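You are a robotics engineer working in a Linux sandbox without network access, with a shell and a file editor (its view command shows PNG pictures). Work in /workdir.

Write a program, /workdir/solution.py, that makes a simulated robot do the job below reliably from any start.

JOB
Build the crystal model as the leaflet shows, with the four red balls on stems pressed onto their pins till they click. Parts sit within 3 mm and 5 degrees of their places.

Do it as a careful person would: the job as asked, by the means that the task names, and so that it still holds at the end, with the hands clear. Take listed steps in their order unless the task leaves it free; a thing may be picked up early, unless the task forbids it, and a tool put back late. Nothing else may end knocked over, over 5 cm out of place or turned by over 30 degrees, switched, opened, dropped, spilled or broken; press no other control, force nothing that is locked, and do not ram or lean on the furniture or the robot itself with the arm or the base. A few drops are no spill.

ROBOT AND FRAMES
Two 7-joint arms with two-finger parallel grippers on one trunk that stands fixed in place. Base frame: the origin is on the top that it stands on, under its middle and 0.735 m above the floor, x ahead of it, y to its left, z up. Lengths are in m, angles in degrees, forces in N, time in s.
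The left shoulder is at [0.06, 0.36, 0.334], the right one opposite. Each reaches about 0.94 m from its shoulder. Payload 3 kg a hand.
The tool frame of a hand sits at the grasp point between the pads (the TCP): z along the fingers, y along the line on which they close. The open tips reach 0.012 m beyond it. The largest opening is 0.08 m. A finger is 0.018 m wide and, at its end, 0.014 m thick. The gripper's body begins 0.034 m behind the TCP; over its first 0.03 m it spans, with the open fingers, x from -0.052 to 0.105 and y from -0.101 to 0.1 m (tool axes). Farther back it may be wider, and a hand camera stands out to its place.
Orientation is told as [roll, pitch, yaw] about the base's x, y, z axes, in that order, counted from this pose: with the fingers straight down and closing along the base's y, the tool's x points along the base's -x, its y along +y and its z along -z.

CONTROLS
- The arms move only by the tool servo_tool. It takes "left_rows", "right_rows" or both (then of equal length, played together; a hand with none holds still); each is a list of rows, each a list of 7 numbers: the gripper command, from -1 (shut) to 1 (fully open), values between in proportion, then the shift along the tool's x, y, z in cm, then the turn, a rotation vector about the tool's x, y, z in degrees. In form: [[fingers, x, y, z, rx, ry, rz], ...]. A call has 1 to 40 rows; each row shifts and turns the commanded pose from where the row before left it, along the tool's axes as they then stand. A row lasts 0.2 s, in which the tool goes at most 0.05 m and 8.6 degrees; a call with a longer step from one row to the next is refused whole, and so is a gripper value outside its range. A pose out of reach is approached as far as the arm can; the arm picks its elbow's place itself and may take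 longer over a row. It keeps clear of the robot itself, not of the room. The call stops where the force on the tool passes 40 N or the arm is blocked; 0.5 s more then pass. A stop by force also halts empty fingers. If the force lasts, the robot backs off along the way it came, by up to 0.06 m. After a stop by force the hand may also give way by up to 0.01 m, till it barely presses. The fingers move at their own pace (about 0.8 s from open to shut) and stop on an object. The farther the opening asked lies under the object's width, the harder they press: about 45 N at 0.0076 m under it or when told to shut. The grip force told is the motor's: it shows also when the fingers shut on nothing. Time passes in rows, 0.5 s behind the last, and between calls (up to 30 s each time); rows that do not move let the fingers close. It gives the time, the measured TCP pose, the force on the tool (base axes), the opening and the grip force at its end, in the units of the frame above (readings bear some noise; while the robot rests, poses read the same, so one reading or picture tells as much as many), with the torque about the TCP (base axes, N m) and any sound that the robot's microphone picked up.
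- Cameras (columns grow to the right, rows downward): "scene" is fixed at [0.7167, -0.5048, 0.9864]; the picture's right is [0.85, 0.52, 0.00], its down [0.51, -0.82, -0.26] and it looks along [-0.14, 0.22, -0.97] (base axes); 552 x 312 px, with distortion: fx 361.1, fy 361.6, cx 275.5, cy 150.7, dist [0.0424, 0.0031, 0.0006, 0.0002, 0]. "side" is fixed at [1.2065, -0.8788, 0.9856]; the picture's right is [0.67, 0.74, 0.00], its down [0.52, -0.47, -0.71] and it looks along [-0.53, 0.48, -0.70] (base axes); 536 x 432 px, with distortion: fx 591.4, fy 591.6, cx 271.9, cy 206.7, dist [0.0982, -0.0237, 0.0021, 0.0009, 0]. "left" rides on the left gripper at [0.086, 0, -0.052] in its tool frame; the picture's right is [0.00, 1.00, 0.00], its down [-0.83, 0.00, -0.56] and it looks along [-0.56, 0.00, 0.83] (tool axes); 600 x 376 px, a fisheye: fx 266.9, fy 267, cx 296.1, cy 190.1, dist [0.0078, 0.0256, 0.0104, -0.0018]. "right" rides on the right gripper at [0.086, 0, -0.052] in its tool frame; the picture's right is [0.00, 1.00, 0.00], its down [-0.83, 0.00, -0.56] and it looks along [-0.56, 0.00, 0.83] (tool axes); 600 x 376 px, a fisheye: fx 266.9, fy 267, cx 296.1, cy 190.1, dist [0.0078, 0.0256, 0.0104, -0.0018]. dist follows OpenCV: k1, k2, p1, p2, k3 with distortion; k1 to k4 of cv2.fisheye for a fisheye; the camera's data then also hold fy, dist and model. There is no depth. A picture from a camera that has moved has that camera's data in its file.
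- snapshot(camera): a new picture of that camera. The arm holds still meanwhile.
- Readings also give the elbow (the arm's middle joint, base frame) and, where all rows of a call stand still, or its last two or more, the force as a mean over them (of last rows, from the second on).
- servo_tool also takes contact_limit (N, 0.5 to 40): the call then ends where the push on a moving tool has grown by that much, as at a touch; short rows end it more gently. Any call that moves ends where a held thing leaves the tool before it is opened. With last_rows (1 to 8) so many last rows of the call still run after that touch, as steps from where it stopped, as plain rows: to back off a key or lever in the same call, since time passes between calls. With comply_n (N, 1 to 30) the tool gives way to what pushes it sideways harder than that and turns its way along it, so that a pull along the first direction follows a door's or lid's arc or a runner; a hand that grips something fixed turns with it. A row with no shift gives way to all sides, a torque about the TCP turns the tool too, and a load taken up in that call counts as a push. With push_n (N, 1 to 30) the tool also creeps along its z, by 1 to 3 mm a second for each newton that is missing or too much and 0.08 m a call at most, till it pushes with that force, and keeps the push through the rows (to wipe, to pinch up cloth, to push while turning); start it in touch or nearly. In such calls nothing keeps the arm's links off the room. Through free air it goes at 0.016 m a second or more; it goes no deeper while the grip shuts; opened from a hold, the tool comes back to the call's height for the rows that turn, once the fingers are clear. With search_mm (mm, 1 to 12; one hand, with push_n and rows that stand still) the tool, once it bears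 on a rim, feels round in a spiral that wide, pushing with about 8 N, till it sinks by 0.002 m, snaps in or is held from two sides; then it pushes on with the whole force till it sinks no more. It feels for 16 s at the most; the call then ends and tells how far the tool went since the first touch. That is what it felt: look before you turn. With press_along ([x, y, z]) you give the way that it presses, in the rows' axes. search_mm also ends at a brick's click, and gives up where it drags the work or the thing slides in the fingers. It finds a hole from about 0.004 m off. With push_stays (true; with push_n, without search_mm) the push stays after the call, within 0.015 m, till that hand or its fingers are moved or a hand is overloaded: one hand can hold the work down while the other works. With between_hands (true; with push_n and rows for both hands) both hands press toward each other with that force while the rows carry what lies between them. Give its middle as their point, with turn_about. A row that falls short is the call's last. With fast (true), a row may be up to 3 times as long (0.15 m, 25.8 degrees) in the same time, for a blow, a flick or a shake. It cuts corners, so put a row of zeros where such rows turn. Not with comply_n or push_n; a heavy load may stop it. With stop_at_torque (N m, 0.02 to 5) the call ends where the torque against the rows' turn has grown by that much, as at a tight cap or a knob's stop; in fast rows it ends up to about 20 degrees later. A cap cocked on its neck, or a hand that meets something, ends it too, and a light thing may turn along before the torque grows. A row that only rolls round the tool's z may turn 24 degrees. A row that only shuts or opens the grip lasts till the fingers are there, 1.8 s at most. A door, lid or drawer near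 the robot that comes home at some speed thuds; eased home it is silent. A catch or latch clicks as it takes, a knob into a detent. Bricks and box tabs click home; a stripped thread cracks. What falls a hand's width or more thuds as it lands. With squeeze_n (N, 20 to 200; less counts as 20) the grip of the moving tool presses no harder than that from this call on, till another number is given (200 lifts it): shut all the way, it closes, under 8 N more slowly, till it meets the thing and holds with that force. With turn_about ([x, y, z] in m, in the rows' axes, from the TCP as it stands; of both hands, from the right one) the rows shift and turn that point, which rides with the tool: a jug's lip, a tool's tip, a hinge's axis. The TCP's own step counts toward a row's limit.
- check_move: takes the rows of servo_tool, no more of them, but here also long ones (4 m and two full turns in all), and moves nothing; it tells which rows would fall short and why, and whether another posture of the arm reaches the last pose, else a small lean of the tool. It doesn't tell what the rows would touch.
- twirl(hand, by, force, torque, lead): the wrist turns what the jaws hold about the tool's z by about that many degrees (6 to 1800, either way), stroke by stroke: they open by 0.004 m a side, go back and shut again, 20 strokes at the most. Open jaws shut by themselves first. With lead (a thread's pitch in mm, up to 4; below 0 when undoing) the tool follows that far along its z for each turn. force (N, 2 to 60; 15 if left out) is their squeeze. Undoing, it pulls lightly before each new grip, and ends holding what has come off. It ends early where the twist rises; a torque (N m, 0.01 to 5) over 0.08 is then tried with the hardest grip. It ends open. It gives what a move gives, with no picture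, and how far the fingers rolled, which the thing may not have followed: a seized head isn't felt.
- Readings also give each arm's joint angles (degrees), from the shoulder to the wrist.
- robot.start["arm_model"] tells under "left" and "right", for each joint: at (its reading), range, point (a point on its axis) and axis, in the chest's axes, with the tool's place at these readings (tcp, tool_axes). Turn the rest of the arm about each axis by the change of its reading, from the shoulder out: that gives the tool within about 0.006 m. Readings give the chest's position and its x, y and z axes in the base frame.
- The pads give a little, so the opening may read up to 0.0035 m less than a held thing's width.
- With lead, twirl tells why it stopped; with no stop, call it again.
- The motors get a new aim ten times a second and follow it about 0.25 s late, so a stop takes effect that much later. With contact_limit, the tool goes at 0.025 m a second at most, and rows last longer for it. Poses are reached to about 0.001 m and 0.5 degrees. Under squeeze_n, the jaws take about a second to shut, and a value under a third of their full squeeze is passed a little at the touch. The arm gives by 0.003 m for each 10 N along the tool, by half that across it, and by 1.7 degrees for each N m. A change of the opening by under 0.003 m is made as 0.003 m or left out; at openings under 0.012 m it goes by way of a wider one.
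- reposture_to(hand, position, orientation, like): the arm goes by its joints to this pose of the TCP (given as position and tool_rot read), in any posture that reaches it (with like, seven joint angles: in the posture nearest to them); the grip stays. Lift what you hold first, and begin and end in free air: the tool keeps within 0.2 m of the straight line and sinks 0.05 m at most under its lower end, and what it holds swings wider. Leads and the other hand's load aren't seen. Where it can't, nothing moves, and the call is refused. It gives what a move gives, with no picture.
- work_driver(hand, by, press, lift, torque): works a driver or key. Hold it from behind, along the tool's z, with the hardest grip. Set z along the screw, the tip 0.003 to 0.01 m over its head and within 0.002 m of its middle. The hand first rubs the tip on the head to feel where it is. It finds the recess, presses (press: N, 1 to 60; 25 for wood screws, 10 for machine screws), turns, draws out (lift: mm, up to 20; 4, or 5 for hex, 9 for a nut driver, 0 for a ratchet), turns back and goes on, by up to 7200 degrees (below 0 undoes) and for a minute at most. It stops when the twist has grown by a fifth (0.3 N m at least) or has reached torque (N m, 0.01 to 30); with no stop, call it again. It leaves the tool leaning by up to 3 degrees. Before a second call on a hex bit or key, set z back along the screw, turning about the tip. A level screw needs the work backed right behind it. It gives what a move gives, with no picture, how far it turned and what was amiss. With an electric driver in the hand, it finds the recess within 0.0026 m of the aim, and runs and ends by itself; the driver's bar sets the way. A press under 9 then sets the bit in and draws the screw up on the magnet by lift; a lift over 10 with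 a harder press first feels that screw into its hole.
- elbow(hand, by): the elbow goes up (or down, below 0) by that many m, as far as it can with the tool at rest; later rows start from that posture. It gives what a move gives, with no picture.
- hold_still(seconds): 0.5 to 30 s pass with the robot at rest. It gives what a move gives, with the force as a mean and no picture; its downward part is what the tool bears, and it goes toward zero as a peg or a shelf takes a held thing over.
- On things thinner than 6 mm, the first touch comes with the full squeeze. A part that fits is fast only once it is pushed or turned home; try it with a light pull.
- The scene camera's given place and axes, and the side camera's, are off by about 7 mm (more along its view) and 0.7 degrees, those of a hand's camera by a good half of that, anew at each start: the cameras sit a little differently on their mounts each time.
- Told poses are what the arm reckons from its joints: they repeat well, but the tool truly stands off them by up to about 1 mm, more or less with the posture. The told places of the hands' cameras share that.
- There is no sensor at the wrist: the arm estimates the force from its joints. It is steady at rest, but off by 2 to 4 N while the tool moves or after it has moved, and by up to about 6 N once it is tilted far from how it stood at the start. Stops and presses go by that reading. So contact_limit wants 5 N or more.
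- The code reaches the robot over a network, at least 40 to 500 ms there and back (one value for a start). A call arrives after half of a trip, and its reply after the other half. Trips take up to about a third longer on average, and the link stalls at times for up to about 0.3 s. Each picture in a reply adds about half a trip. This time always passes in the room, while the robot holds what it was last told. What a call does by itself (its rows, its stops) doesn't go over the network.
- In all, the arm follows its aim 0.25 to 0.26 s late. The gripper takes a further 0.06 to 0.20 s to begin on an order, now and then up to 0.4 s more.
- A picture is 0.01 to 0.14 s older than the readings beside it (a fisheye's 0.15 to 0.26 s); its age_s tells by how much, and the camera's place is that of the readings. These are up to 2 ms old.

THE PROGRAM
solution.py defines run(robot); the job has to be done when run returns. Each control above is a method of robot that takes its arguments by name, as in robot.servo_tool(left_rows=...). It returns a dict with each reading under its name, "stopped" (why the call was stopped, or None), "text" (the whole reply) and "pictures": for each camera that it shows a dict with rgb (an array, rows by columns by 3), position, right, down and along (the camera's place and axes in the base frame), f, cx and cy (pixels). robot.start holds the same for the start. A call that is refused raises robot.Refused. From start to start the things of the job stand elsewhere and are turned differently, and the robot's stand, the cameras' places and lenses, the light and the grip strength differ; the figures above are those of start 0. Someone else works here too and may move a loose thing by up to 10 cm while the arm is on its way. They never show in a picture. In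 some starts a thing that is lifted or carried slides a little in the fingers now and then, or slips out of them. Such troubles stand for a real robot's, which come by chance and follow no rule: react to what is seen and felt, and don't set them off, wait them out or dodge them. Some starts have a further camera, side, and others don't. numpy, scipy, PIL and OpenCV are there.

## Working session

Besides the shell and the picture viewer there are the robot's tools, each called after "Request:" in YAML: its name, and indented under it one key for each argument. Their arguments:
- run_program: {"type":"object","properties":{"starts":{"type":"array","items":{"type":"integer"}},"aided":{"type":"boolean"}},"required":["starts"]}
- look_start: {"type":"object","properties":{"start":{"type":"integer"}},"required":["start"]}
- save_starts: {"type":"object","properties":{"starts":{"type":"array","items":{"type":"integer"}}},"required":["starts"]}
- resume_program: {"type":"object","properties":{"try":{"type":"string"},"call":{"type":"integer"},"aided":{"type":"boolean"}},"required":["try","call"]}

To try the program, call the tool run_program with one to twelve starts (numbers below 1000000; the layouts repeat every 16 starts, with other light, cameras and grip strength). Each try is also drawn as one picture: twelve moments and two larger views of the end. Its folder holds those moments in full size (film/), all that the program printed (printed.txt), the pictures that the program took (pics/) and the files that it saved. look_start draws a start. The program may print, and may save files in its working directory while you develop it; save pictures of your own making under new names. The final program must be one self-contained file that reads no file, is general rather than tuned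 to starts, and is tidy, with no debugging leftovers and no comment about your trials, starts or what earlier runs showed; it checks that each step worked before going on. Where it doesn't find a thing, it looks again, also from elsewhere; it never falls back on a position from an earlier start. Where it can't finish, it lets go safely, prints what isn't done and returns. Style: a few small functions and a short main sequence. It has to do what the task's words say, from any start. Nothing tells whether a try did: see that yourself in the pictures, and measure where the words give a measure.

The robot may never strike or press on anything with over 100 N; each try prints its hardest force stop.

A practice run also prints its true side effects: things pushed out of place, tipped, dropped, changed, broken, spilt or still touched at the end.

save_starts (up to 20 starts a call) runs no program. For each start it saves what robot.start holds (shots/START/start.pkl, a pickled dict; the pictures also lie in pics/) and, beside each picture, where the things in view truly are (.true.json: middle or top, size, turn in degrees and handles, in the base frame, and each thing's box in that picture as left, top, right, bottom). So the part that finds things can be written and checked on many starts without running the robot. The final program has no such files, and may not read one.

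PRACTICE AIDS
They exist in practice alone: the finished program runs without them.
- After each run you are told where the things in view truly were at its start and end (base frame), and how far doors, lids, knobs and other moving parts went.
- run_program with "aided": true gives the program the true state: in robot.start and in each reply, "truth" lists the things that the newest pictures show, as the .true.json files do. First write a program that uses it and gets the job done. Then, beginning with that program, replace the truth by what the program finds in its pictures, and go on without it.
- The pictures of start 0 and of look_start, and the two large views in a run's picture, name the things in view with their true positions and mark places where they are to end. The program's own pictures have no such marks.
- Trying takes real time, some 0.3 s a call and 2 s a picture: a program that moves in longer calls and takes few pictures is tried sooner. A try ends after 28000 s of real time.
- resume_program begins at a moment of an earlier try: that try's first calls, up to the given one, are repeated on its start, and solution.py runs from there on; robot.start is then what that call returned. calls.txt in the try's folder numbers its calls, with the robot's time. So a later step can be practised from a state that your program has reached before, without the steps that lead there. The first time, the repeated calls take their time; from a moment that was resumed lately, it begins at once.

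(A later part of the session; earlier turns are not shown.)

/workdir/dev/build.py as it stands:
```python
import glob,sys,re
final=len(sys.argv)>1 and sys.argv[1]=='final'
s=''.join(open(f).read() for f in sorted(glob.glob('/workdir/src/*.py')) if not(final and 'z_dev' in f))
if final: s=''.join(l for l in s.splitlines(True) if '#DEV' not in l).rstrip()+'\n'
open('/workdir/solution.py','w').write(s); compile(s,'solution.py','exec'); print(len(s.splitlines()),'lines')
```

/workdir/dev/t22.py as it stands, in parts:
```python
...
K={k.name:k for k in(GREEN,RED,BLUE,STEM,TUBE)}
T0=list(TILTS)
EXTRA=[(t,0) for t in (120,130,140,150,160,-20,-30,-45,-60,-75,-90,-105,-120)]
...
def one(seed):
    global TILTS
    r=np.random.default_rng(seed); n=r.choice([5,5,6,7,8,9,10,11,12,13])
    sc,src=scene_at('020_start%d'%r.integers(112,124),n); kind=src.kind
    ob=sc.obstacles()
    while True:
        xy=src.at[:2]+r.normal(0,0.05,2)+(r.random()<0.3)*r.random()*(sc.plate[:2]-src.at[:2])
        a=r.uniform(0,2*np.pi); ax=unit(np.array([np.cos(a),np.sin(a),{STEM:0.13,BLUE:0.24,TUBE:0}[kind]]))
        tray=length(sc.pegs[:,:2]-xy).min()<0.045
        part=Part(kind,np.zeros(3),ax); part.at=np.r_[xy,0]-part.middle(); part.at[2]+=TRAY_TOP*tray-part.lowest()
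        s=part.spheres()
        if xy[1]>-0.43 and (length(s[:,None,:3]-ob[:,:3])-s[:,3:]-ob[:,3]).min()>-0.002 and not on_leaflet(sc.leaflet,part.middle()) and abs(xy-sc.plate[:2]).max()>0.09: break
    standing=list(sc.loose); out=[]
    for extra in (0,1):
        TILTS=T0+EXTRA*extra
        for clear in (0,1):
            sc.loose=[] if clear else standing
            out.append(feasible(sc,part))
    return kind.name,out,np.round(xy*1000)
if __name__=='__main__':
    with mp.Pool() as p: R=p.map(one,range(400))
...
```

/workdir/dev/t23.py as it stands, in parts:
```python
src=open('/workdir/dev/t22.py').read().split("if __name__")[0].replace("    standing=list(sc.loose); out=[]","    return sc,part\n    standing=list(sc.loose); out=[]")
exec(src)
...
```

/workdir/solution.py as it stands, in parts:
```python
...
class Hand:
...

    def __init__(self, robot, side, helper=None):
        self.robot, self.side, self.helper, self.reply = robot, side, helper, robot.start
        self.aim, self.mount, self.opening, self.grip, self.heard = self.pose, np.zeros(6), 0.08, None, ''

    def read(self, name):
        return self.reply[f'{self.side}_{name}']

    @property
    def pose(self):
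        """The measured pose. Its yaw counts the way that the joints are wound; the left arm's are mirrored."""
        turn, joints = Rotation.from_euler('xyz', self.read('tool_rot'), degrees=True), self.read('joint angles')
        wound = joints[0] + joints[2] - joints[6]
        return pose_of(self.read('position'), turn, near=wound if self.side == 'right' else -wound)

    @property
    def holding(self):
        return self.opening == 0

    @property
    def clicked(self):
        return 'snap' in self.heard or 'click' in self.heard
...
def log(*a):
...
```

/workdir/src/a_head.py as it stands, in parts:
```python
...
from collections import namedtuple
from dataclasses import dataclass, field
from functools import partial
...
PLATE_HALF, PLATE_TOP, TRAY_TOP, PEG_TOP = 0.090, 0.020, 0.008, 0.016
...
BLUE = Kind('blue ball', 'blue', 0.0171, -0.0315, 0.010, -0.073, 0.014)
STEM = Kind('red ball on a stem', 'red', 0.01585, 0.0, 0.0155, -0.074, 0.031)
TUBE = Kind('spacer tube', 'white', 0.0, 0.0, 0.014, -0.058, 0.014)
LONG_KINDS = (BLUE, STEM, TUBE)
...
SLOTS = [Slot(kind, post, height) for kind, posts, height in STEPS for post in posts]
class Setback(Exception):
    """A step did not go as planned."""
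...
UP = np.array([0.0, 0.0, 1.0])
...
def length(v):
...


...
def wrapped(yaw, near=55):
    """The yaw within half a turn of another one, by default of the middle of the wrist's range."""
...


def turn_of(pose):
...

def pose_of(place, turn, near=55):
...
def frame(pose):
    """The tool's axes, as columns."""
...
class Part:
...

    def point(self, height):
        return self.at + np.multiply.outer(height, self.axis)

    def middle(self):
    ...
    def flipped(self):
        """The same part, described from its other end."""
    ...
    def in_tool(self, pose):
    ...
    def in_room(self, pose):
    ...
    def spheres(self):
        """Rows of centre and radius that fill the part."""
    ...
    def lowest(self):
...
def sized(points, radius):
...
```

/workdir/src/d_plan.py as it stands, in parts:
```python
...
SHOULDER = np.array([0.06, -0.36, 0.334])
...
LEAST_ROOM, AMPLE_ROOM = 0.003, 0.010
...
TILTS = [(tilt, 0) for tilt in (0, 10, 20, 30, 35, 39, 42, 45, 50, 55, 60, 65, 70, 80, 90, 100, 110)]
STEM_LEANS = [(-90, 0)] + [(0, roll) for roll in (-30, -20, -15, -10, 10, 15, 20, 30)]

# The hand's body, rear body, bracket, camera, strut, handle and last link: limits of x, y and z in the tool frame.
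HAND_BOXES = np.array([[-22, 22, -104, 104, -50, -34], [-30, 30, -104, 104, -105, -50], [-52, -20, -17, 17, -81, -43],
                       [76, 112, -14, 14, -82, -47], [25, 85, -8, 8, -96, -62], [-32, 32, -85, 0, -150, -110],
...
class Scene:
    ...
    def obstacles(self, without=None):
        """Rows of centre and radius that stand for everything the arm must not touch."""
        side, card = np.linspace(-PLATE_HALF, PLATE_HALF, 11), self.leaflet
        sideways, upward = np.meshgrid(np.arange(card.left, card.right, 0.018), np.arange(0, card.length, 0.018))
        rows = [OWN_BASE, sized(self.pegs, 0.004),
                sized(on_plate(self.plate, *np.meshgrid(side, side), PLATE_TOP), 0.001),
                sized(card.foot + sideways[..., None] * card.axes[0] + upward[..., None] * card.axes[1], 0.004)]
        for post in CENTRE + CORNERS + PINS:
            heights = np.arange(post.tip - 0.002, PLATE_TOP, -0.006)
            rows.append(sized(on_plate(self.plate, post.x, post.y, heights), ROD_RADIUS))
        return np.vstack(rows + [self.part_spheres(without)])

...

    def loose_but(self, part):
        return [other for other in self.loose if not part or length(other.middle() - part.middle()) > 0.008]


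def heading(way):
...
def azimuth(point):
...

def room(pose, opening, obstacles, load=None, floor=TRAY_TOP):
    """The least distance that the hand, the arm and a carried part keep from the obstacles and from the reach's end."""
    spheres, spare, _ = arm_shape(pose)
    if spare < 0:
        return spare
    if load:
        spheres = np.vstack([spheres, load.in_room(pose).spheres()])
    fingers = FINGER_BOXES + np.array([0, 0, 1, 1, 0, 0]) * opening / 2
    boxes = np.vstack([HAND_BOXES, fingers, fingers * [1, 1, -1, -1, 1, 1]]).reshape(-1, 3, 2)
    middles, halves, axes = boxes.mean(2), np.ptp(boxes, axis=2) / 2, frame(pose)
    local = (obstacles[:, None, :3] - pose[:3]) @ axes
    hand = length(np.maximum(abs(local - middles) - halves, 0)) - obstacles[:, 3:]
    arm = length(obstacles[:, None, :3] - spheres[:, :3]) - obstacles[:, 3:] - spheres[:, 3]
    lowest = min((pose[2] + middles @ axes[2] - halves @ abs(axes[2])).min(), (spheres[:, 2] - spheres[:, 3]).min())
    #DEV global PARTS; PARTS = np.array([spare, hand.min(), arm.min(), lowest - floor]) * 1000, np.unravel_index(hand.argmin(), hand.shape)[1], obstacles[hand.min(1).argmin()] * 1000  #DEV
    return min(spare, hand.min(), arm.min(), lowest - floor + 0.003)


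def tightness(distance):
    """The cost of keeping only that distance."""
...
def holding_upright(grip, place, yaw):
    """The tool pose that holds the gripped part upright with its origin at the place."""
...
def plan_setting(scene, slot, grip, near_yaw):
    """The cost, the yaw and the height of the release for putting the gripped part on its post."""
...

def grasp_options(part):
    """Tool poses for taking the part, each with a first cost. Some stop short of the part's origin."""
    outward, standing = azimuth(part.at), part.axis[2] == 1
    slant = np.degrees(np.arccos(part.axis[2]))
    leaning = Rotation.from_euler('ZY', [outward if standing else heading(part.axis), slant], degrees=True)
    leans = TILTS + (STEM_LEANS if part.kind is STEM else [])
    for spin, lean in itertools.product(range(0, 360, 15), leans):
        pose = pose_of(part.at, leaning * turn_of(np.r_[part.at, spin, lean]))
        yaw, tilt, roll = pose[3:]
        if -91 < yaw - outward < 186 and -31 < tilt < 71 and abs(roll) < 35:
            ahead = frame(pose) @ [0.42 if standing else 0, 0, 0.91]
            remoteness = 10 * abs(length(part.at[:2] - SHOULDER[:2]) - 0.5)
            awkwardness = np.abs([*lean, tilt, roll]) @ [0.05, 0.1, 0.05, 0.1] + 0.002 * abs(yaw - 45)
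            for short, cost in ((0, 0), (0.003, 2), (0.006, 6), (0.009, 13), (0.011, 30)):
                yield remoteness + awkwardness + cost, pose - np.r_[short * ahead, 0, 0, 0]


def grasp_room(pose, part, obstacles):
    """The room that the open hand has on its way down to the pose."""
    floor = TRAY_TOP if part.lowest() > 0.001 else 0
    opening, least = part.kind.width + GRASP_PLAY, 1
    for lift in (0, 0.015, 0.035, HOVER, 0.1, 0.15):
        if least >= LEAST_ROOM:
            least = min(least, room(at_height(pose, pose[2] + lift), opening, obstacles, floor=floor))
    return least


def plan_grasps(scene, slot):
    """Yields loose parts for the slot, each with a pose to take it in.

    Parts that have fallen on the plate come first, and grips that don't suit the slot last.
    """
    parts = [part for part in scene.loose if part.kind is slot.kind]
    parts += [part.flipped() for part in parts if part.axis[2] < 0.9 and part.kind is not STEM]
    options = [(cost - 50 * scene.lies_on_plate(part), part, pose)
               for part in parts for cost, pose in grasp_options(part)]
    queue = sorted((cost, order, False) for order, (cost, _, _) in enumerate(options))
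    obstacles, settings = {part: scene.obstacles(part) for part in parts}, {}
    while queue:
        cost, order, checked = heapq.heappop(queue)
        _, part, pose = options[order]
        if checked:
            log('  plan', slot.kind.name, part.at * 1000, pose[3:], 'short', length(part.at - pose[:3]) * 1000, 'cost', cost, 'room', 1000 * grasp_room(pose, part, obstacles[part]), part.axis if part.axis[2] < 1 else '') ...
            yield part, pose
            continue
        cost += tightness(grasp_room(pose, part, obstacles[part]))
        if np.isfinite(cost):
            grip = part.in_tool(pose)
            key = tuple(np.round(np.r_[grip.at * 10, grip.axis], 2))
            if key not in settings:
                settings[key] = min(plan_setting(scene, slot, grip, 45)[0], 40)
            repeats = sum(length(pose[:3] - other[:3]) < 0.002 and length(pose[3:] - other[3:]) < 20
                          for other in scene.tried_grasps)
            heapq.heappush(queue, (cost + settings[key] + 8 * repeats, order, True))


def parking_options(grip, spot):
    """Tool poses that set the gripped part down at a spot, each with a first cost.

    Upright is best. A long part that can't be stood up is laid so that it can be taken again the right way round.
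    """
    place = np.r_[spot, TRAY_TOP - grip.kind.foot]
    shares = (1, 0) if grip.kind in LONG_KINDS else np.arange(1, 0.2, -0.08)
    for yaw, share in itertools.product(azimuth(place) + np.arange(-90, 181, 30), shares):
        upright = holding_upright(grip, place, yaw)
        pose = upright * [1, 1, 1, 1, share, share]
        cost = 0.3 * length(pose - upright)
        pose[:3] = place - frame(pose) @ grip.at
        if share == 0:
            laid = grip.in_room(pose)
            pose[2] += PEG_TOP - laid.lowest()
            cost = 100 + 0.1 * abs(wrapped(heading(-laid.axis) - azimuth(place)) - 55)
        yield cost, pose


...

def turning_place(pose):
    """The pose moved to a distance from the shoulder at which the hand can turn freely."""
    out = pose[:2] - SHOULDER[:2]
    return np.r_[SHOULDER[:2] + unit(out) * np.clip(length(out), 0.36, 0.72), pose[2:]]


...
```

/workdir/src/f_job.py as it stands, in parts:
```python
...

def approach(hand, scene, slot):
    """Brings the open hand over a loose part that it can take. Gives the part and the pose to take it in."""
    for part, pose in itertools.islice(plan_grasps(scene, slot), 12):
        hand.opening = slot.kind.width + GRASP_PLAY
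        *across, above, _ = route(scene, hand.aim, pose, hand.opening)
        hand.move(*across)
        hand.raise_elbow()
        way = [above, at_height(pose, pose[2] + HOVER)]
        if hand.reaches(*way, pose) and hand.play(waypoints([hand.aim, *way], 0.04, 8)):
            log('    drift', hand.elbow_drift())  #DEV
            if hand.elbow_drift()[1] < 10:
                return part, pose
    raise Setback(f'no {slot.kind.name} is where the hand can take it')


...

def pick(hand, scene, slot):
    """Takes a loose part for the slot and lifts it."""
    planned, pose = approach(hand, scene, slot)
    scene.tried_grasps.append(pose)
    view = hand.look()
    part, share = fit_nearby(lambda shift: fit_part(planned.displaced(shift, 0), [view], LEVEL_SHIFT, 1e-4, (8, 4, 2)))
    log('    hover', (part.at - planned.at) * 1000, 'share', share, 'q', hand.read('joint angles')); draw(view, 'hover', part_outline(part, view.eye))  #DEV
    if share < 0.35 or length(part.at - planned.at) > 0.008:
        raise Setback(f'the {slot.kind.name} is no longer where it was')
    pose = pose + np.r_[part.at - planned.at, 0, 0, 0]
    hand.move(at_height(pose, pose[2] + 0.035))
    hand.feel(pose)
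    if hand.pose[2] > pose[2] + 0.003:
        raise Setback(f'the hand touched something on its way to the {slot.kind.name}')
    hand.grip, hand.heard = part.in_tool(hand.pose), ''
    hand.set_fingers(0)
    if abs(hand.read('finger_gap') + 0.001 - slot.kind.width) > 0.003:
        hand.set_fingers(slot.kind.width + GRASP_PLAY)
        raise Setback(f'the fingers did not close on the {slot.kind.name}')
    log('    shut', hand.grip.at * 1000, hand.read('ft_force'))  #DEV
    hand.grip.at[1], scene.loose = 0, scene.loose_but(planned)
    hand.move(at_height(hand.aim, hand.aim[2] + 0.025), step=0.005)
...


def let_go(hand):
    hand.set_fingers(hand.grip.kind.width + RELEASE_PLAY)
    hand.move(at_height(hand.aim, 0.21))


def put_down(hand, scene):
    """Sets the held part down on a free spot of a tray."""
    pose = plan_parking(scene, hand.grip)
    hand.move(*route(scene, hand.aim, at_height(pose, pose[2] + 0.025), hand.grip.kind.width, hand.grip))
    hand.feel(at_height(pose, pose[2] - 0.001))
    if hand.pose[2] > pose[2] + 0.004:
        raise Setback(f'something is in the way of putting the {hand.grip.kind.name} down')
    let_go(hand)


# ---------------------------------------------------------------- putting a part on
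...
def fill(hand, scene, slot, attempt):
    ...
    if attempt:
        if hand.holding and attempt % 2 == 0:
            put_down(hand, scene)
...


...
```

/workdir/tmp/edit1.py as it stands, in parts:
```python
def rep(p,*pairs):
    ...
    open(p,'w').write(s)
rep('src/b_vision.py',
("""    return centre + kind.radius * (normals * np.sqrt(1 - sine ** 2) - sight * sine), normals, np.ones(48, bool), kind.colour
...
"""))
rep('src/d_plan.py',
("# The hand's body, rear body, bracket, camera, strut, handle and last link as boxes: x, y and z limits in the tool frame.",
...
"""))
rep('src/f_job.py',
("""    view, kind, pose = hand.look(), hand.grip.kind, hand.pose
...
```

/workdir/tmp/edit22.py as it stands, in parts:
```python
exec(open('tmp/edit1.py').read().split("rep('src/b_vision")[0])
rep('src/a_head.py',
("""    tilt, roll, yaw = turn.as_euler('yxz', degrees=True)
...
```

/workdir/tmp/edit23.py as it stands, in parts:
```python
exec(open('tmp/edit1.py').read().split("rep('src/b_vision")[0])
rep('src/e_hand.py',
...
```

```bash
cd /workdir && mkdir -p old/src3 && cp src/*.py old/src3/ && cat > tmp/edit24.py <<'E'
exec(open('tmp/edit1.py').read().split("rep('src/b_vision")[0])
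import re
rep('src/a_head.py',("from dataclasses import dataclass, field","from dataclasses import dataclass, field, replace"),
("""    def point(self, height):
""","""    @property
    def standing(self):
        return self.axis[2] == 1

    def point(self, height):
"""))
s=open('src/d_plan.py').read()
def cut(s,a,b,new):
    i=s.index(a); j=s.index(b,i); return s[:i]+new+s[j:]
s=cut(s,"TILTS = ","\n# The hand's body",'''# How the hand may lean from a part's axis when it takes it: tilt and roll.
LEANS = [(tilt, 0) for tilt in (0, 10, 20, 30, 35, 39, 42, 45, 50, 55, 60, 65, 70, 80, 90, 100, 110, 120, 130, 140, 150,
                                -40, -50, -60, -75, -90, -105, -120)]
STEM_LEANS = LEANS + [(0, roll) for roll in (-30, -20, -15, -10, 10, 15, 20, 30)]
''')
s=s.replace("sized(self.pegs, 0.004),","sized(self.pegs - 0.002 * UP, 0.002),")
s=s.replace('''    def loose_but(self, part):''','''    def loose_for(self, slot):
        return [part for part in self.loose if part.kind is slot.kind]

    def loose_but(self, part):''')
s=cut(s,"def grasp_options","def grasp_room",'''def grasp_options(part):
    """Tool poses for taking the part, each with a first cost. Some stop short of the part's origin or beside it."""
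    outward, slant = azimuth(part.at), np.degrees(np.arccos(part.axis[2]))
    leaning = Rotation.from_euler('ZY', [outward if part.standing else heading(part.axis), slant], degrees=True)
    remoteness = 10 * abs(length(part.at[:2] - SHOULDER[:2]) - 0.5)
    lying_shaft = part.kind in (TUBE, BLUE) and slant > 60
    slides = (0, 0.011, 0.022) if lying_shaft and part.kind is TUBE else (0,)
    for spin, lean in itertools.product(range(0, 360, 15), STEM_LEANS if part.kind is STEM else LEANS):
        pose = pose_of(part.at, leaning * turn_of(np.r_[part.at, spin, lean]))
        yaw, tilt, roll = pose[3:]
        if -91 < yaw - outward < 186 and -31 < tilt < 71 and abs(roll) < 35:
            back = 0.91 * UP if lying_shaft else frame(pose) @ [-0.42 * part.standing, 0, -0.91]
            awkwardness = np.abs([*lean, tilt, roll]) @ [0.05, 0.1, 0.05, 0.1] + 0.002 * abs(yaw - 45)
            for slide, (short, cost) in itertools.product(slides, SHORTFALLS.items()):
                yield remoteness + awkwardness + cost + 500 * slide, np.r_[part.point(-slide) + short * back, pose[3:]]


''')
s=s.replace('''STEM_LEANS = LEANS +''','''STEM_LEANS = LEANS +''').replace('''10, 15, 20, 30)]
''','''10, 15, 20, 30)]
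# By how much the hand may stop short of the best grip, and the cost of that.
SHORTFALLS = {0: 0, 0.003: 2, 0.006: 6, 0.009: 13, 0.011: 30}
''',1)
s=s.replace('''def plan_grasps(scene, slot):
    """Yields loose parts for the slot, each with a pose to take it in.
''','''def plan_grasps(scene, slot, parts):
    """Yields the ways to take one of the parts, each as that part and a tool pose.
''').replace('''    parts = [part for part in scene.loose if part.kind is slot.kind]
    parts += [part.flipped()''','''    parts = parts + [part.flipped()''')
s=cut(s,"def parking_options","def turning_place",'''def in_the_way(scene, slot):
    """The fewest other parts that have to be set aside before a fallen part for the slot can be taken."""
    wanted = scene.loose_for(slot)
    if any(part.standing for part in wanted) or next(plan_grasps(scene, slot, wanted), None):
        return []
    grasps = itertools.islice(plan_grasps(replace(scene, loose=wanted), slot, wanted), 40)
    return min(([other for other in scene.loose_but(part) if grasp_room(pose, part, other.spheres()) < LEAST_ROOM]
                for part, pose in grasps), key=len, default=[])


def parking_options(grip, spot):
    """Tool poses that set the gripped part down at a spot, each with a first cost.

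    Upright is best. Failing that, a ball is turned part of the way, and a long part is laid so that it can be
    taken again the right way round.
    """
    place = np.r_[spot, TRAY_TOP - grip.kind.foot]
    for yaw in azimuth(place) + np.arange(-90, 181, 30):
        upright = holding_upright(grip, place, yaw)
        for share in (1,) if grip.kind in LONG_KINDS else np.arange(1, 0.2, -0.08):
            pose = upright * [1, 1, 1, 1, share, share]
            yield 0.3 * length(pose - upright), np.r_[place - frame(pose) @ grip.at, pose[3:]]
        if grip.kind in LONG_KINDS:
            pose = np.r_[0, 0, 0, upright[3], upright[4] - np.copysign(90, upright[4]), 0]
            laid = grip.in_room(pose)
            pose[:3] = np.r_[spot - laid.middle()[:2], TRAY_TOP + 0.002 - laid.lowest()]
            yield 100 + 0.1 * abs(wrapped(heading(-laid.axis) - azimuth(place)) - 55), pose


def plan_parking(scene, grip):
    """A pose that sets the gripped part down on a tray, between two pegs and away from parts that have fallen."""
    obstacles, options = scene.obstacles(), []
    spots = [(a + b)[:2] / 2 for a, b in itertools.combinations(scene.pegs, 2) if 0.06 < length(a - b) < 0.11]
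    for spot in spots:
        remoteness = 30 * abs(length(spot - SHOULDER[:2]) - 0.5) + 30 * abs(spot[1] - scene.plate[1])
        crowding = 50 * any(length(part.at[:2] - spot) < 0.2 for part in scene.loose if not part.standing)
        options += [(remoteness + crowding + cost, pose) for cost, pose in parking_options(grip, spot)]
    best = (np.inf, None)
    for cost, pose in sorted(options, key=lambda option: option[0]):
        if cost < best[0]:
            part = grip.in_room(pose)
            cost += tightness(min(grasp_room(pose, part, obstacles), gap(part.spheres(), obstacles)))
            best = (cost, pose) if cost < best[0] else best
    if best[1] is None:
        raise Setback(f'there is no room to put the {grip.kind.name} down')
    log('  ! parking', best[0], best[1][:3] * 1000, best[1][3:], grip.in_room(best[1]).axis)  #DEV
    return best[1]


''')
s=s.replace('''    arm = length(obstacles[:, None, :3] - spheres[:, :3]) - obstacles[:, 3:] - spheres[:, 3]
''','')
s=re.sub(r'    #DEV global PARTS.*\n','',s)
s=s.replace("hand.min(), arm.min(), lowest","hand.min(), gap(spheres, obstacles), lowest")
s=s.replace('''def room(pose''','''def gap(spheres, others):
    return (length(others[:, None, :3] - spheres[:, :3]) - others[:, 3:] - spheres[:, 3]).min()


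def room(pose''')
open('src/d_plan.py','w').write(s)
rep('src/f_job.py',
('''def approach(hand, scene, slot):
    """Brings the open hand over a loose part that it can take. Gives the part and the pose to take it in."""
    for part, pose in itertools.islice(plan_grasps(scene, slot), 12):''','''def approach(hand, scene, slot, parts):
    """Brings the open hand over one of the parts that it can take. Gives that part and the pose to take it in."""
    for part, pose in itertools.islice(plan_grasps(scene, slot, parts), 12):'''),
('''def pick(hand, scene, slot):
    """Takes a loose part for the slot and lifts it."""
    planned, pose = approach(hand, scene, slot)''','''def pick(hand, scene, slot, parts):
    """Takes one of the parts, which are of the slot's kind, and lifts it."""
    planned, pose = approach(hand, scene, slot, parts)'''),
('''    let_go(hand)


# ---------------------------------------------------------------- putting a part on''','''    let_go(hand)
    part = hand.grip.in_room(pose)
    scene.loose.append(replace(part, axis=UP) if part.axis[2] > 0.999 else part)


def fetch(hand, scene, slot):
    """Takes a part for the slot, after setting aside what keeps the hand from it."""
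    for other in in_the_way(scene, slot):
        log('  ! aside', other.kind.name, other.at * 1000)  #DEV
        pick(hand, scene, next(its for its in SLOTS if its.kind is other.kind), [other])
        put_down(hand, scene)
    pick(hand, scene, slot, scene.loose_for(slot))


# ---------------------------------------------------------------- putting a part on'''),
("if hand.holding and attempt % 2 == 0:","if hand.holding and (attempt % 2 == 0 or hand.grip.kind is not slot.kind):"),
("            pick(hand, scene, slot)\n","            fetch(hand, scene, slot)\n"))
E
python3 tmp/edit24.py && python3 dev/build.py && awk 'length>120 && !/#DEV/' solution.py; sed -i 's/^T0=list(TILTS)/T0=[]/' dev/t22.py; python3 - <<'E'
s=open('/workdir/dev/t22.py').read()
s=s.replace("for extra in (0,1):","for extra in (0,):").replace("r[1][3]","r[1][1]")
open('/workdir/dev/t22.py','w').write(s)
E
time python3 dev/t22.py
```

```text
1406 lines
        if isinstance(x, (np.ndarray, list)) and len(x) and not isinstance(x[0], str): return '[' + ' '.join('%.1f' % v if abs(v) >= 1 or v == 0 else '%.2f' % v for v in np.ravel(x)) + ']'
        _SHOTS.append(cv2.resize(view.picture['rgb'][..., ::-1], None, fx=2, fy=2, interpolation=cv2.INTER_CUBIC)); log('      #%d' % len(_SHOTS), tag)
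        for p in view.pixel(pts)[seen]: cv2.circle(im, tuple(np.round((p * 2 + 0.5) * 8).astype(int).tolist()), 8, (255, 0, 255), -1, cv2.LINE_AA, 3)
blue ball 80 now, clear, extra, both [0.4  0.99]
red ball on a stem 158 now, clear, extra, both [0.53 0.87]
spacer tube 162 now, clear, extra, both [0.72 0.81]
[('spa', 391.0, -273.0), ('spa', 457.0, -158.0), ('spa', 86.0, -243.0), ('spa', 241.0, -341.0), ('spa', 195.0, -343.0), ('red', 176.0, -222.0), ('spa', 394.0, -240.0), ('red', 133.0, -225.0), ('spa', 172.0, -324.0), ('red', 276.0, -245.0), ('spa', 441.0, -220.0), ('spa', 387.0, -254.0), ('red', 299.0, -142.0), ('spa', 156.0, -288.0), ('spa', 393.0, -236.0), ('red', 229.0, -299.0), ('red', 430.0, -161.0), ('red', 131.0, -229.0), ('spa', 105.0, -256.0), ('spa', 453.0, -236.0), ('red', 342.0, -91.0), ('blu', 196.0, -304.0), ('spa', 455.0, -223.0), ('spa', 194.0, -252.0), ('spa', 102.0, -216.0), ('red', 171.0, -225.0), ('red', 242.0, -103.0), ('spa', 169.0, -350.0), ('red', 393.0, -119.0), ('red', 194.0, -217.0), ('red', 442.0, -204.0), ('spa', 170.0, -321.0), ('spa', 386.0, -182.0), ('red', 282.0, -149.0), ('red', 414.0, -218.0), ('red', 416.0, -258.0), ('spa', 389.0, -237.0), ('spa', 393.0, -252.0), ('red', 187.0, -319.0), ('spa', 444.0, -350.0), ('spa', 132.0, -276.0), ('red', 402.0, -130.0), ('spa', 189.0, -403.0), ('red', 317.0, -80.0), ('red', 427.0, -199.0), ('spa', 192.0, -322.0), ('spa', 432.0, -312.0), ('spa', 442.0, -288.0), ('red', 403.0, -175.0), ('spa', 429.0, -251.0), ('spa', 179.0, -246.0), ('spa', 244.0, -348.0), ('spa', 184.0, -283.0)]
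real	2m8.510s
user	3m58.068s
sys	0m0.227s
```

```bash
cd /workdir && cat > tmp/edit25.py <<'E'
exec(open('tmp/edit1.py').read().split("rep('src/b_vision")[0])
rep('src/d_plan.py',("""LEANS = [(tilt, 0) for tilt in (0, 10, 20, 30, 35, 39, 42, 45, 50, 55, 60, 65, 70, 80, 90, 100, 110, 120, 130, 140, 150,
                                -40, -50, -60, -75, -90, -105, -120)]
""","""LEANS = [(tilt, 0) for tilt in (0, 10, 20, 30, 35, 39, 42, 45, 50, 55, 60, 65, 70, 80, 90, 100, 110, 120,
                                -40, -50, -60, -75, -90, -105, -120)]
"""))
E
python3 tmp/edit25.py; time python3 dev/t22.py | head -3
```

```text
blue ball 80 now, clear, extra, both [0.4  0.99]
red ball on a stem 158 now, clear, extra, both [0.49 0.81]
spacer tube 162 now, clear, extra, both [0.72 0.8 ]
real	1m55.921s
user	3m37.462s
sys	0m0.241s
```

```bash
cd /workdir && cat > dev/t24.py <<'E'
src=open('/workdir/dev/t22.py').read().split("if __name__")[0].replace("    standing=list(sc.loose); out=[]","    return sc,part,SLOTS[n]\n    standing=list(sc.loose); out=[]")
exec(src)
def rescue(seed):
    sc,part,slot=one(seed); n=SLOTS.index(slot); t=time.time(); out=[part.kind.name[:5],np.round(part.middle()[:2]*1000)]
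    while any(p.kind is slot.kind for p in sc.loose):
        sc.loose.remove(next(p for p in sc.loose if p.kind is slot.kind)); sc.built.append(slot); n+=1; slot=SLOTS[n]
    sc.loose.append(part)
    def take(slot,parts):
        p,pose=next(plan_grasps(sc,slot,parts)); sc.loose=sc.loose_but(p); return p.in_tool(pose)
    def park(g):
        pose=plan_parking(sc,g); p=g.in_room(pose); sc.loose.append(replace(p,axis=UP) if p.axis[2]>0.999 else p); out.append(('up' if p.axis[2]>0.999 else 'laid',*np.round(p.at[:2]*1000).tolist()))
    try:
        for k in range(4):
            for o in in_the_way(sc,slot):
                out.append('aside '+o.kind.name[:3]); park(take(next(s for s in SLOTS if s.kind is o.kind),[o]))
            g=take(slot,sc.loose_for(slot))
            if np.isfinite(plan_setting(sc,slot,g,45)[0]): out.append('SET'); break
            park(g)
        sc.built.append(slot)
        for slot in SLOTS[n+1:]:
            g=take(slot,sc.loose_for(slot))
            if not np.isfinite(plan_setting(sc,slot,g,45)[0]): out.append('later inf %d'%SLOTS.index(slot))
            sc.built.append(slot)
    except StopIteration: out.append('NONE at %d'%SLOTS.index(slot))
    except Setback as e: out.append(str(e))
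    return ' '.join(map(str,out))+' t=%.0f'%(time.time()-t)
if __name__=='__main__':
    with mp.Pool() as p:
        for r in p.imap(rescue,range(40)): print(r,flush=True)
E
time python3 dev/t24.py
```

```text
space [ 282. -279.] SET t=9
red b [ 289. -232.] SET t=14
space [ 391. -273.] NONE at 13 t=3
space [ 257. -331.] SET t=7
space [ 457. -158.] NONE at 13 t=7
space [ 301. -349.] SET t=10
red b [ 336. -376.] SET t=14
space [ 171. -255.] SET t=7
space [ 247. -363.] SET t=9
red b [ 410. -221.] SET t=11
space [ 409. -281.] SET t=8
blue  [ 309. -314.] aside red ('up', 683.0, -265.0) aside spa ('up', 719.0, -228.0) ('laid', 721.0, -404.0) SET t=25
space [ 330. -373.] SET t=10
space [  86. -243.] NONE at 13 t=2
blue  [ 217. -382.] aside spa NONE at 5 t=2
space [ 447. -313.] SET t=8
red b [ 223. -226.] SET t=13
space [ 320. -363.] SET t=9
space [ 235. -270.] SET t=9
red b [ 337. -248.] ('laid', 756.0, -251.0) SET t=15
space [ 279. -202.] SET t=10
red b [ 287. -297.] SET t=12
space [ 290. -377.] SET t=10
blue  [ 361. -205.] aside red ('up', 700.0, -253.0) aside red ('up', 728.0, -211.0) aside spa ('up', 771.0, -239.0) SET t=27
red b [ 345. -277.] aside spa ('up', 701.0, -248.0) SET t=15
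red b [ 167. -199.] NONE at 9 t=1
space [ 214. -376.] SET t=8
blue  [ 256. -327.] ('laid', 735.0, -345.0) SET t=26
space [ 364. -363.] SET t=10
space [ 256. -275.] SET t=8
blue  [ 314. -361.] SET t=21
red b [ 219. -172.] SET t=12
space [ 270. -320.] SET t=9
space [ 385. -261.] SET t=9
blue  [ 244. -133.] ('laid', 727.0, -275.0) ('laid', 727.0, -275.0) ('laid', 727.0, -275.0) ('laid', 727.0, -275.0) t=37
blue  [ 230. -308.] aside red ('up', 711.0, -221.0) aside red ('up', 707.0, -293.0) aside spa ('up', 742.0, -331.0) SET t=28
red b [ 332. -228.] SET t=14
blue  [ 293. -301.] ('laid', 735.0, -345.0) SET t=27
red b [ 316. -231.] SET t=14
space [ 241. -341.] NONE at 13 t=5
real	4m8.260s
user	8m10.545s
sys	0m0.220s
```

```bash
cd /workdir && cat > dev/t25.py <<'E'
exec(open('/workdir/dev/t24.py').read().split("if __name__=='__main__':\n    with")[0])
_LOG=sys.stdout
for s in sys.argv[1:]: print(rescue(int(s))); print()
E
python3 dev/t25.py 34 27 | grep -v "plan \(spacer\|green\|red\)" | cut -c1-200 | head -40
```

```text
  plan blue ball [236.3 -103.7 9.7] [103.9 28.5 -0.00] short 8.19 cost 63.2 room 5.62 [-0.23 0.94 -0.23]
  plan blue ball [236.3 -103.7 9.7] [103.9 28.5 -0.00] short 8.19 cost 63.2 room 5.62 [-0.23 0.94 -0.23]
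  ! parking 109 [726.7 -273.5 35.1] [-80.1 15.0 0.0] [0.17 -0.99 0.00]
  plan blue ball [716.2 -213.4 27.1] [99.9 -0.00 0.00] short 0 cost 46.3 room 10.1 [-0.17 0.99 -0.00]
  plan blue ball [716.2 -213.4 27.1] [99.9 -0.00 0.00] short 0 cost 46.3 room 10.1 [-0.17 0.99 -0.00]
  ! parking 110 [727.0 -275.4 27.1] [-80.1 -0.00 0.0] [0.17 -0.99 0.00]
  plan blue ball [716.2 -213.4 27.1] [99.9 0.00 0.00] short 0 cost 46.3 room 10.1 [-0.17 0.99 -0.00]
  plan blue ball [716.2 -213.4 27.1] [99.9 0.00 0.00] short 0 cost 46.3 room 10.1 [-0.17 0.99 -0.00]
  ! parking 110 [727.0 -275.4 27.1] [-80.1 0.0 0.0] [0.17 -0.99 0.00]
  plan blue ball [716.2 -213.4 27.1] [99.9 0.00 0.00] short 0 cost 46.3 room 10.1 [-0.17 0.99 -0.00]
  plan blue ball [716.2 -213.4 27.1] [99.9 0.00 0.00] short 0 cost 46.3 room 10.1 [-0.17 0.99 -0.00]
  ! parking 110 [727.0 -275.4 27.1] [-80.1 0.0 0.0] [0.17 -0.99 -0.00]
blue  [ 244. -133.] ('laid', 727.0, -275.0) ('laid', 727.0, -275.0) ('laid', 727.0, -275.0) ('laid', 727.0, -275.0) t=35

  plan blue ball [237.1 -302.8 24.5] [-48.6 44.0 -14.6] short 2.73 cost 55.9 room 7.55 [-0.60 0.77 0.23]
  plan blue ball [237.1 -302.8 24.5] [-48.6 44.0 -14.6] short 2.73 cost 55.9 room 7.55 [-0.60 0.77 0.23]
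  ! parking 109 [735.5 -346.0 29.7] [63.6 30.0 0.0] [-0.44 -0.90 0.00]
  plan blue ball [763.2 -288.7 27.1] [63.6 50.0 -15.0] short 5.46 cost 24 room 3.26 [0.44 0.90 -0.00]
  plan blue ball [763.2 -288.7 27.1] [63.6 50.0 -15.0] short 5.46 cost 24 room 3.26 [0.44 0.90 -0.00]
blue  [ 256. -327.] ('laid', 735.0, -345.0) SET t=28
```

```bash
cd /workdir && cat > tmp/edit26.py <<'E'
exec(open('tmp/edit1.py').read().split("rep('src/b_vision")[0])
rep('src/d_plan.py',("""                settings[key] = min(plan_setting(scene, slot, grip, 45)[0], 40)
""","""                settings[key] = grip_cost(scene, slot, grip)
"""),
("""def plan_grasps(""",'''def grip_cost(scene, slot, grip):
    """What it takes to get the gripped part on its post: at once, after standing it up, or after laying it down."""
    tilt = holding_upright(grip, np.zeros(3), 0)[4]
    return min(plan_setting(scene, slot, grip, 45)[0], 40 if -31 < tilt < 91 else 80)


def plan_grasps('''),
("+ 30 * abs(spot[1] - scene.plate[1])","+ 900 * (spot[1] - scene.plate[1]) ** 2"))
E
python3 tmp/edit26.py; sed -i 's/p.imap(rescue,range(40))/p.imap(rescue,[11,27,34,37,19]+list(range(40,90)))/' dev/t24.py; time python3 dev/t24.py | grep -v "^[a-z ]*\[[^]]*\] SET"
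```

```text
blue  [ 309. -314.] aside spa ('up', 683.0, -265.0) ('up', 756.0, -264.0) SET t=22
blue  [ 256. -327.] ('laid', 730.0, -310.0) ('up', 700.0, -253.0) SET t=26
blue  [ 244. -133.] ('laid', 727.0, -275.0) ('up', 722.0, -244.0) SET t=25
blue  [ 293. -301.] ('laid', 669.0, -258.0) ('up', 735.0, -246.0) SET t=31
red b [ 337. -248.] ('laid', 756.0, -251.0) SET t=14
space [ 195. -343.] NONE at 13 t=3
blue  [ 344. -337.] aside spa ('up', 711.0, -221.0) aside spa ('up', 745.0, -259.0) ('laid', 676.0, -296.0) ('up', 347.0, -271.0) SET t=27
blue  [ 370. -293.] aside red ('up', 711.0, -221.0) aside spa ('up', 745.0, -259.0) ('up', 707.0, -293.0) SET t=26
red b [247. -87.] ('laid', 739.0, -312.0) SET t=13
red b [ 370. -292.] aside spa ('up', 700.0, -253.0) ('laid', 746.0, -311.0) SET t=16
blue  [ 335. -256.] aside spa ('up', 700.0, -253.0) ('laid', 746.0, -313.0) SET t=27
red b [ 176. -222.] NONE at 9 t=1
space [ 394. -240.] NONE at 13 t=3
blue  [ 248. -243.] aside red ('up', 701.0, -248.0) aside red ('up', 736.0, -210.0) aside spa ('up', 773.0, -245.0) ('laid', 727.0, -169.0) ('laid', 727.0, -169.0) ('laid', 727.0, -169.0) ('laid', 727.0, -169.0) t=35
red b [ 223. -181.] ('laid', 331.0, -286.0) SET t=14
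red b [ 364. -331.] aside spa ('up', 713.0, -283.0) ('laid', 325.0, -251.0) ('laid', 312.0, -274.0) SET t=18
red b [ 133. -225.] NONE at 9 t=0
blue  [ 316. -200.] aside red ('up', 684.0, -210.0) aside spa ('up', 722.0, -244.0) ('up', 687.0, -282.0) SET t=26
space [ 172. -324.] NONE at 13 t=3
red b [ 276. -245.] NONE at 9 t=1
blue  [ 330. -172.] aside red ('up', 713.0, -283.0) aside red ('up', 738.0, -215.0) ('up', 780.0, -308.0) SET t=29
space [ 441. -220.] NONE at 13 t=5
blue  [ 269. -279.] aside red ('up', 697.0, -264.0) aside red ('up', 732.0, -227.0) aside spa ('up', 769.0, -262.0) ('laid', 721.0, -363.0) ('up', 734.0, -299.0) SET t=34
space [ 387. -254.] NONE at 13 t=3
red b [ 299. -142.] NONE at 9 t=1
blue  [ 238. -170.] aside red ('up', 748.0, -251.0) SET t=29
blue  [ 275. -240.] aside red ('up', 705.0, -219.0) aside spa ('up', 745.0, -250.0) ('laid', 757.0, -352.0) SET t=27
blue  [ 305. -396.] ('up', 726.0, -255.0) SET t=24
space [ 293. -297.] NONE at 13 t=4
space [ 156. -288.] NONE at 13 t=2
space [ 393. -236.] NONE at 13 t=4
red b [ 229. -299.] NONE at 9 t=1
real	6m13.767s
user	12m12.181s
sys	0m0.232s
```

```bash
cd /workdir && python3 dev/build.py
```

```text
1412 lines
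```

Request:
run_program:
  starts: [114,119]

```text
start 114: the program ran to its end; ended at 1196 s after 563 calls; force stops 0; side effects: none; picture: runs/021_start114/film.png
truly, at the start (base frame, m): strontium ball middle [0.715, -0.335, 0.027], turned -1.0 degrees; spacer tube middle [0.187, -0.35, 0.044], turned 23.0 degrees; strontium ball middle [0.716, -0.263, 0.027], turned -1.0 degrees; strontium ball middle [0.787, -0.336, 0.027], turned -1.0 degrees; spacer tube middle [0.232, -0.331, 0.044], turned 23.0 degrees; strontium ball middle [0.788, -0.264, 0.027], turned -1.0 degrees; strontium ball middle [0.859, -0.336, 0.027], turned -1.0 degrees; spacer tube middle [0.322, -0.292, 0.044], turned 23.0 degrees; strontium ball middle [0.86, -0.264, 0.027], turned -1.0 degrees; strontium ball middle [0.931, -0.337, 0.027], turned -1.0 degrees; spacer tube middle [0.367, -0.273, 0.044], turned 23.0 degrees; strontium ball middle [0.932, -0.265, 0.027], turned -1.0 degrees; oxygen ball middle [0.717, -0.191, 0.022], turned -1.0 degrees; oxygen ball middle [0.789, -0.192, 0.022], turned -1.0 degrees; titanium ball middle [0.277, -0.311, 0.049], turned 23.0 degrees; oxygen stem middle [0.159, -0.275, 0.053], turned 113.0 degrees
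truly, at the end (base frame, m): strontium ball middle [0.499, -0.186, 0.041], turned 11.0 degrees; spacer tube middle [0.605, -0.298, 0.096], turned 18.0 degrees; strontium ball middle [0.608, -0.189, 0.041], turned 20.0 degrees; strontium ball middle [0.496, -0.296, 0.041], turned 12.0 degrees; spacer tube middle [0.495, -0.295, 0.096], turned 57.0 degrees; strontium ball middle [0.606, -0.298, 0.041], turned 5.0 degrees; strontium ball middle [0.499, -0.186, 0.151], turned -64.0 degrees; spacer tube middle [0.609, -0.189, 0.096], turned 37.0 degrees; strontium ball middle [0.609, -0.189, 0.151], turned -87.0 degrees; strontium ball middle [0.606, -0.298, 0.151], turned -124.0 degrees; spacer tube middle [0.499, -0.186, 0.096], turned 31.0 degrees; strontium ball middle [0.496, -0.295, 0.151], turned -53.0 degrees; oxygen ball middle [0.552, -0.242, 0.041], turned 14.0 degrees; oxygen ball middle [0.553, -0.242, 0.151], turned 0.0 degrees; titanium ball middle [0.553, -0.241, 0.096], turned 69.0 degrees; oxygen stem middle [0.551, -0.297, 0.067], turned -19.0 degrees
Setback: the spacer tube did not go on its post.
Setback: the green ball is not in the fingers.

start 119: the program ran to its end; ended at 945 s after 473 calls; force stops 0; side effects: none; picture: runs/021_start119/film.png
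truly, at the start (base frame, m): strontium ball middle [0.72, -0.294, 0.027], turned -2.0 degrees; spacer tube middle [0.168, -0.322, 0.044], turned -6.0 degrees; strontium ball middle [0.723, -0.222, 0.027], turned -2.0 degrees; strontium ball middle [0.792, -0.296, 0.027], turned -2.0 degrees; spacer tube middle [0.217, -0.326, 0.044], turned -6.0 degrees; strontium ball middle [0.795, -0.224, 0.027], turned -2.0 degrees; strontium ball middle [0.864, -0.298, 0.027], turned -2.0 degrees; spacer tube middle [0.315, -0.336, 0.044], turned -6.0 degrees; strontium ball middle [0.867, -0.226, 0.027], turned -2.0 degrees; strontium ball middle [0.936, -0.301, 0.027], turned -2.0 degrees; spacer tube middle [0.363, -0.34, 0.044], turned -6.0 degrees; strontium ball middle [0.939, -0.229, 0.027], turned -2.0 degrees; oxygen ball middle [0.725, -0.15, 0.022], turned -2.0 degrees; oxygen ball middle [0.797, -0.152, 0.022], turned -2.0 degrees; titanium ball middle [0.266, -0.331, 0.049], turned -6.0 degrees; oxygen stem middle [0.179, -0.242, 0.053], turned 84.0 degrees
truly, at the end (base frame, m): strontium ball middle [0.495, -0.184, 0.041], turned 4.0 degrees; spacer tube middle [0.605, -0.295, 0.096], turned -26.0 degrees; strontium ball middle [0.605, -0.185, 0.041], turned 17.0 degrees; strontium ball middle [0.495, -0.295, 0.041], turned 8.0 degrees; spacer tube middle [0.495, -0.295, 0.096], turned 74.0 degrees; strontium ball middle [0.605, -0.295, 0.041], turned 31.0 degrees; strontium ball middle [0.495, -0.185, 0.151], turned -65.0 degrees; spacer tube middle [0.605, -0.184, 0.096], turned 6.0 degrees; strontium ball middle [0.606, -0.184, 0.151], turned -86.0 degrees; strontium ball middle [0.496, -0.295, 0.151], turned -112.0 degrees; spacer tube middle [0.495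, -0.185, 0.096], turned 5.0 degrees; strontium ball middle [0.605, -0.295, 0.151], turned -131.0 degrees; oxygen ball middle [0.55, -0.24, 0.041], turned 24.0 degrees; oxygen ball middle [0.55, -0.239, 0.151], turned -3.0 degrees; titanium ball middle [0.55, -0.24, 0.096], turned 60.0 degrees; oxygen stem middle [0.55, -0.295, 0.067], turned -53.0 degrees
Setback: the green ball is not in the fingers.
Setback: the arm did not get where it was sent (out of reach).
```

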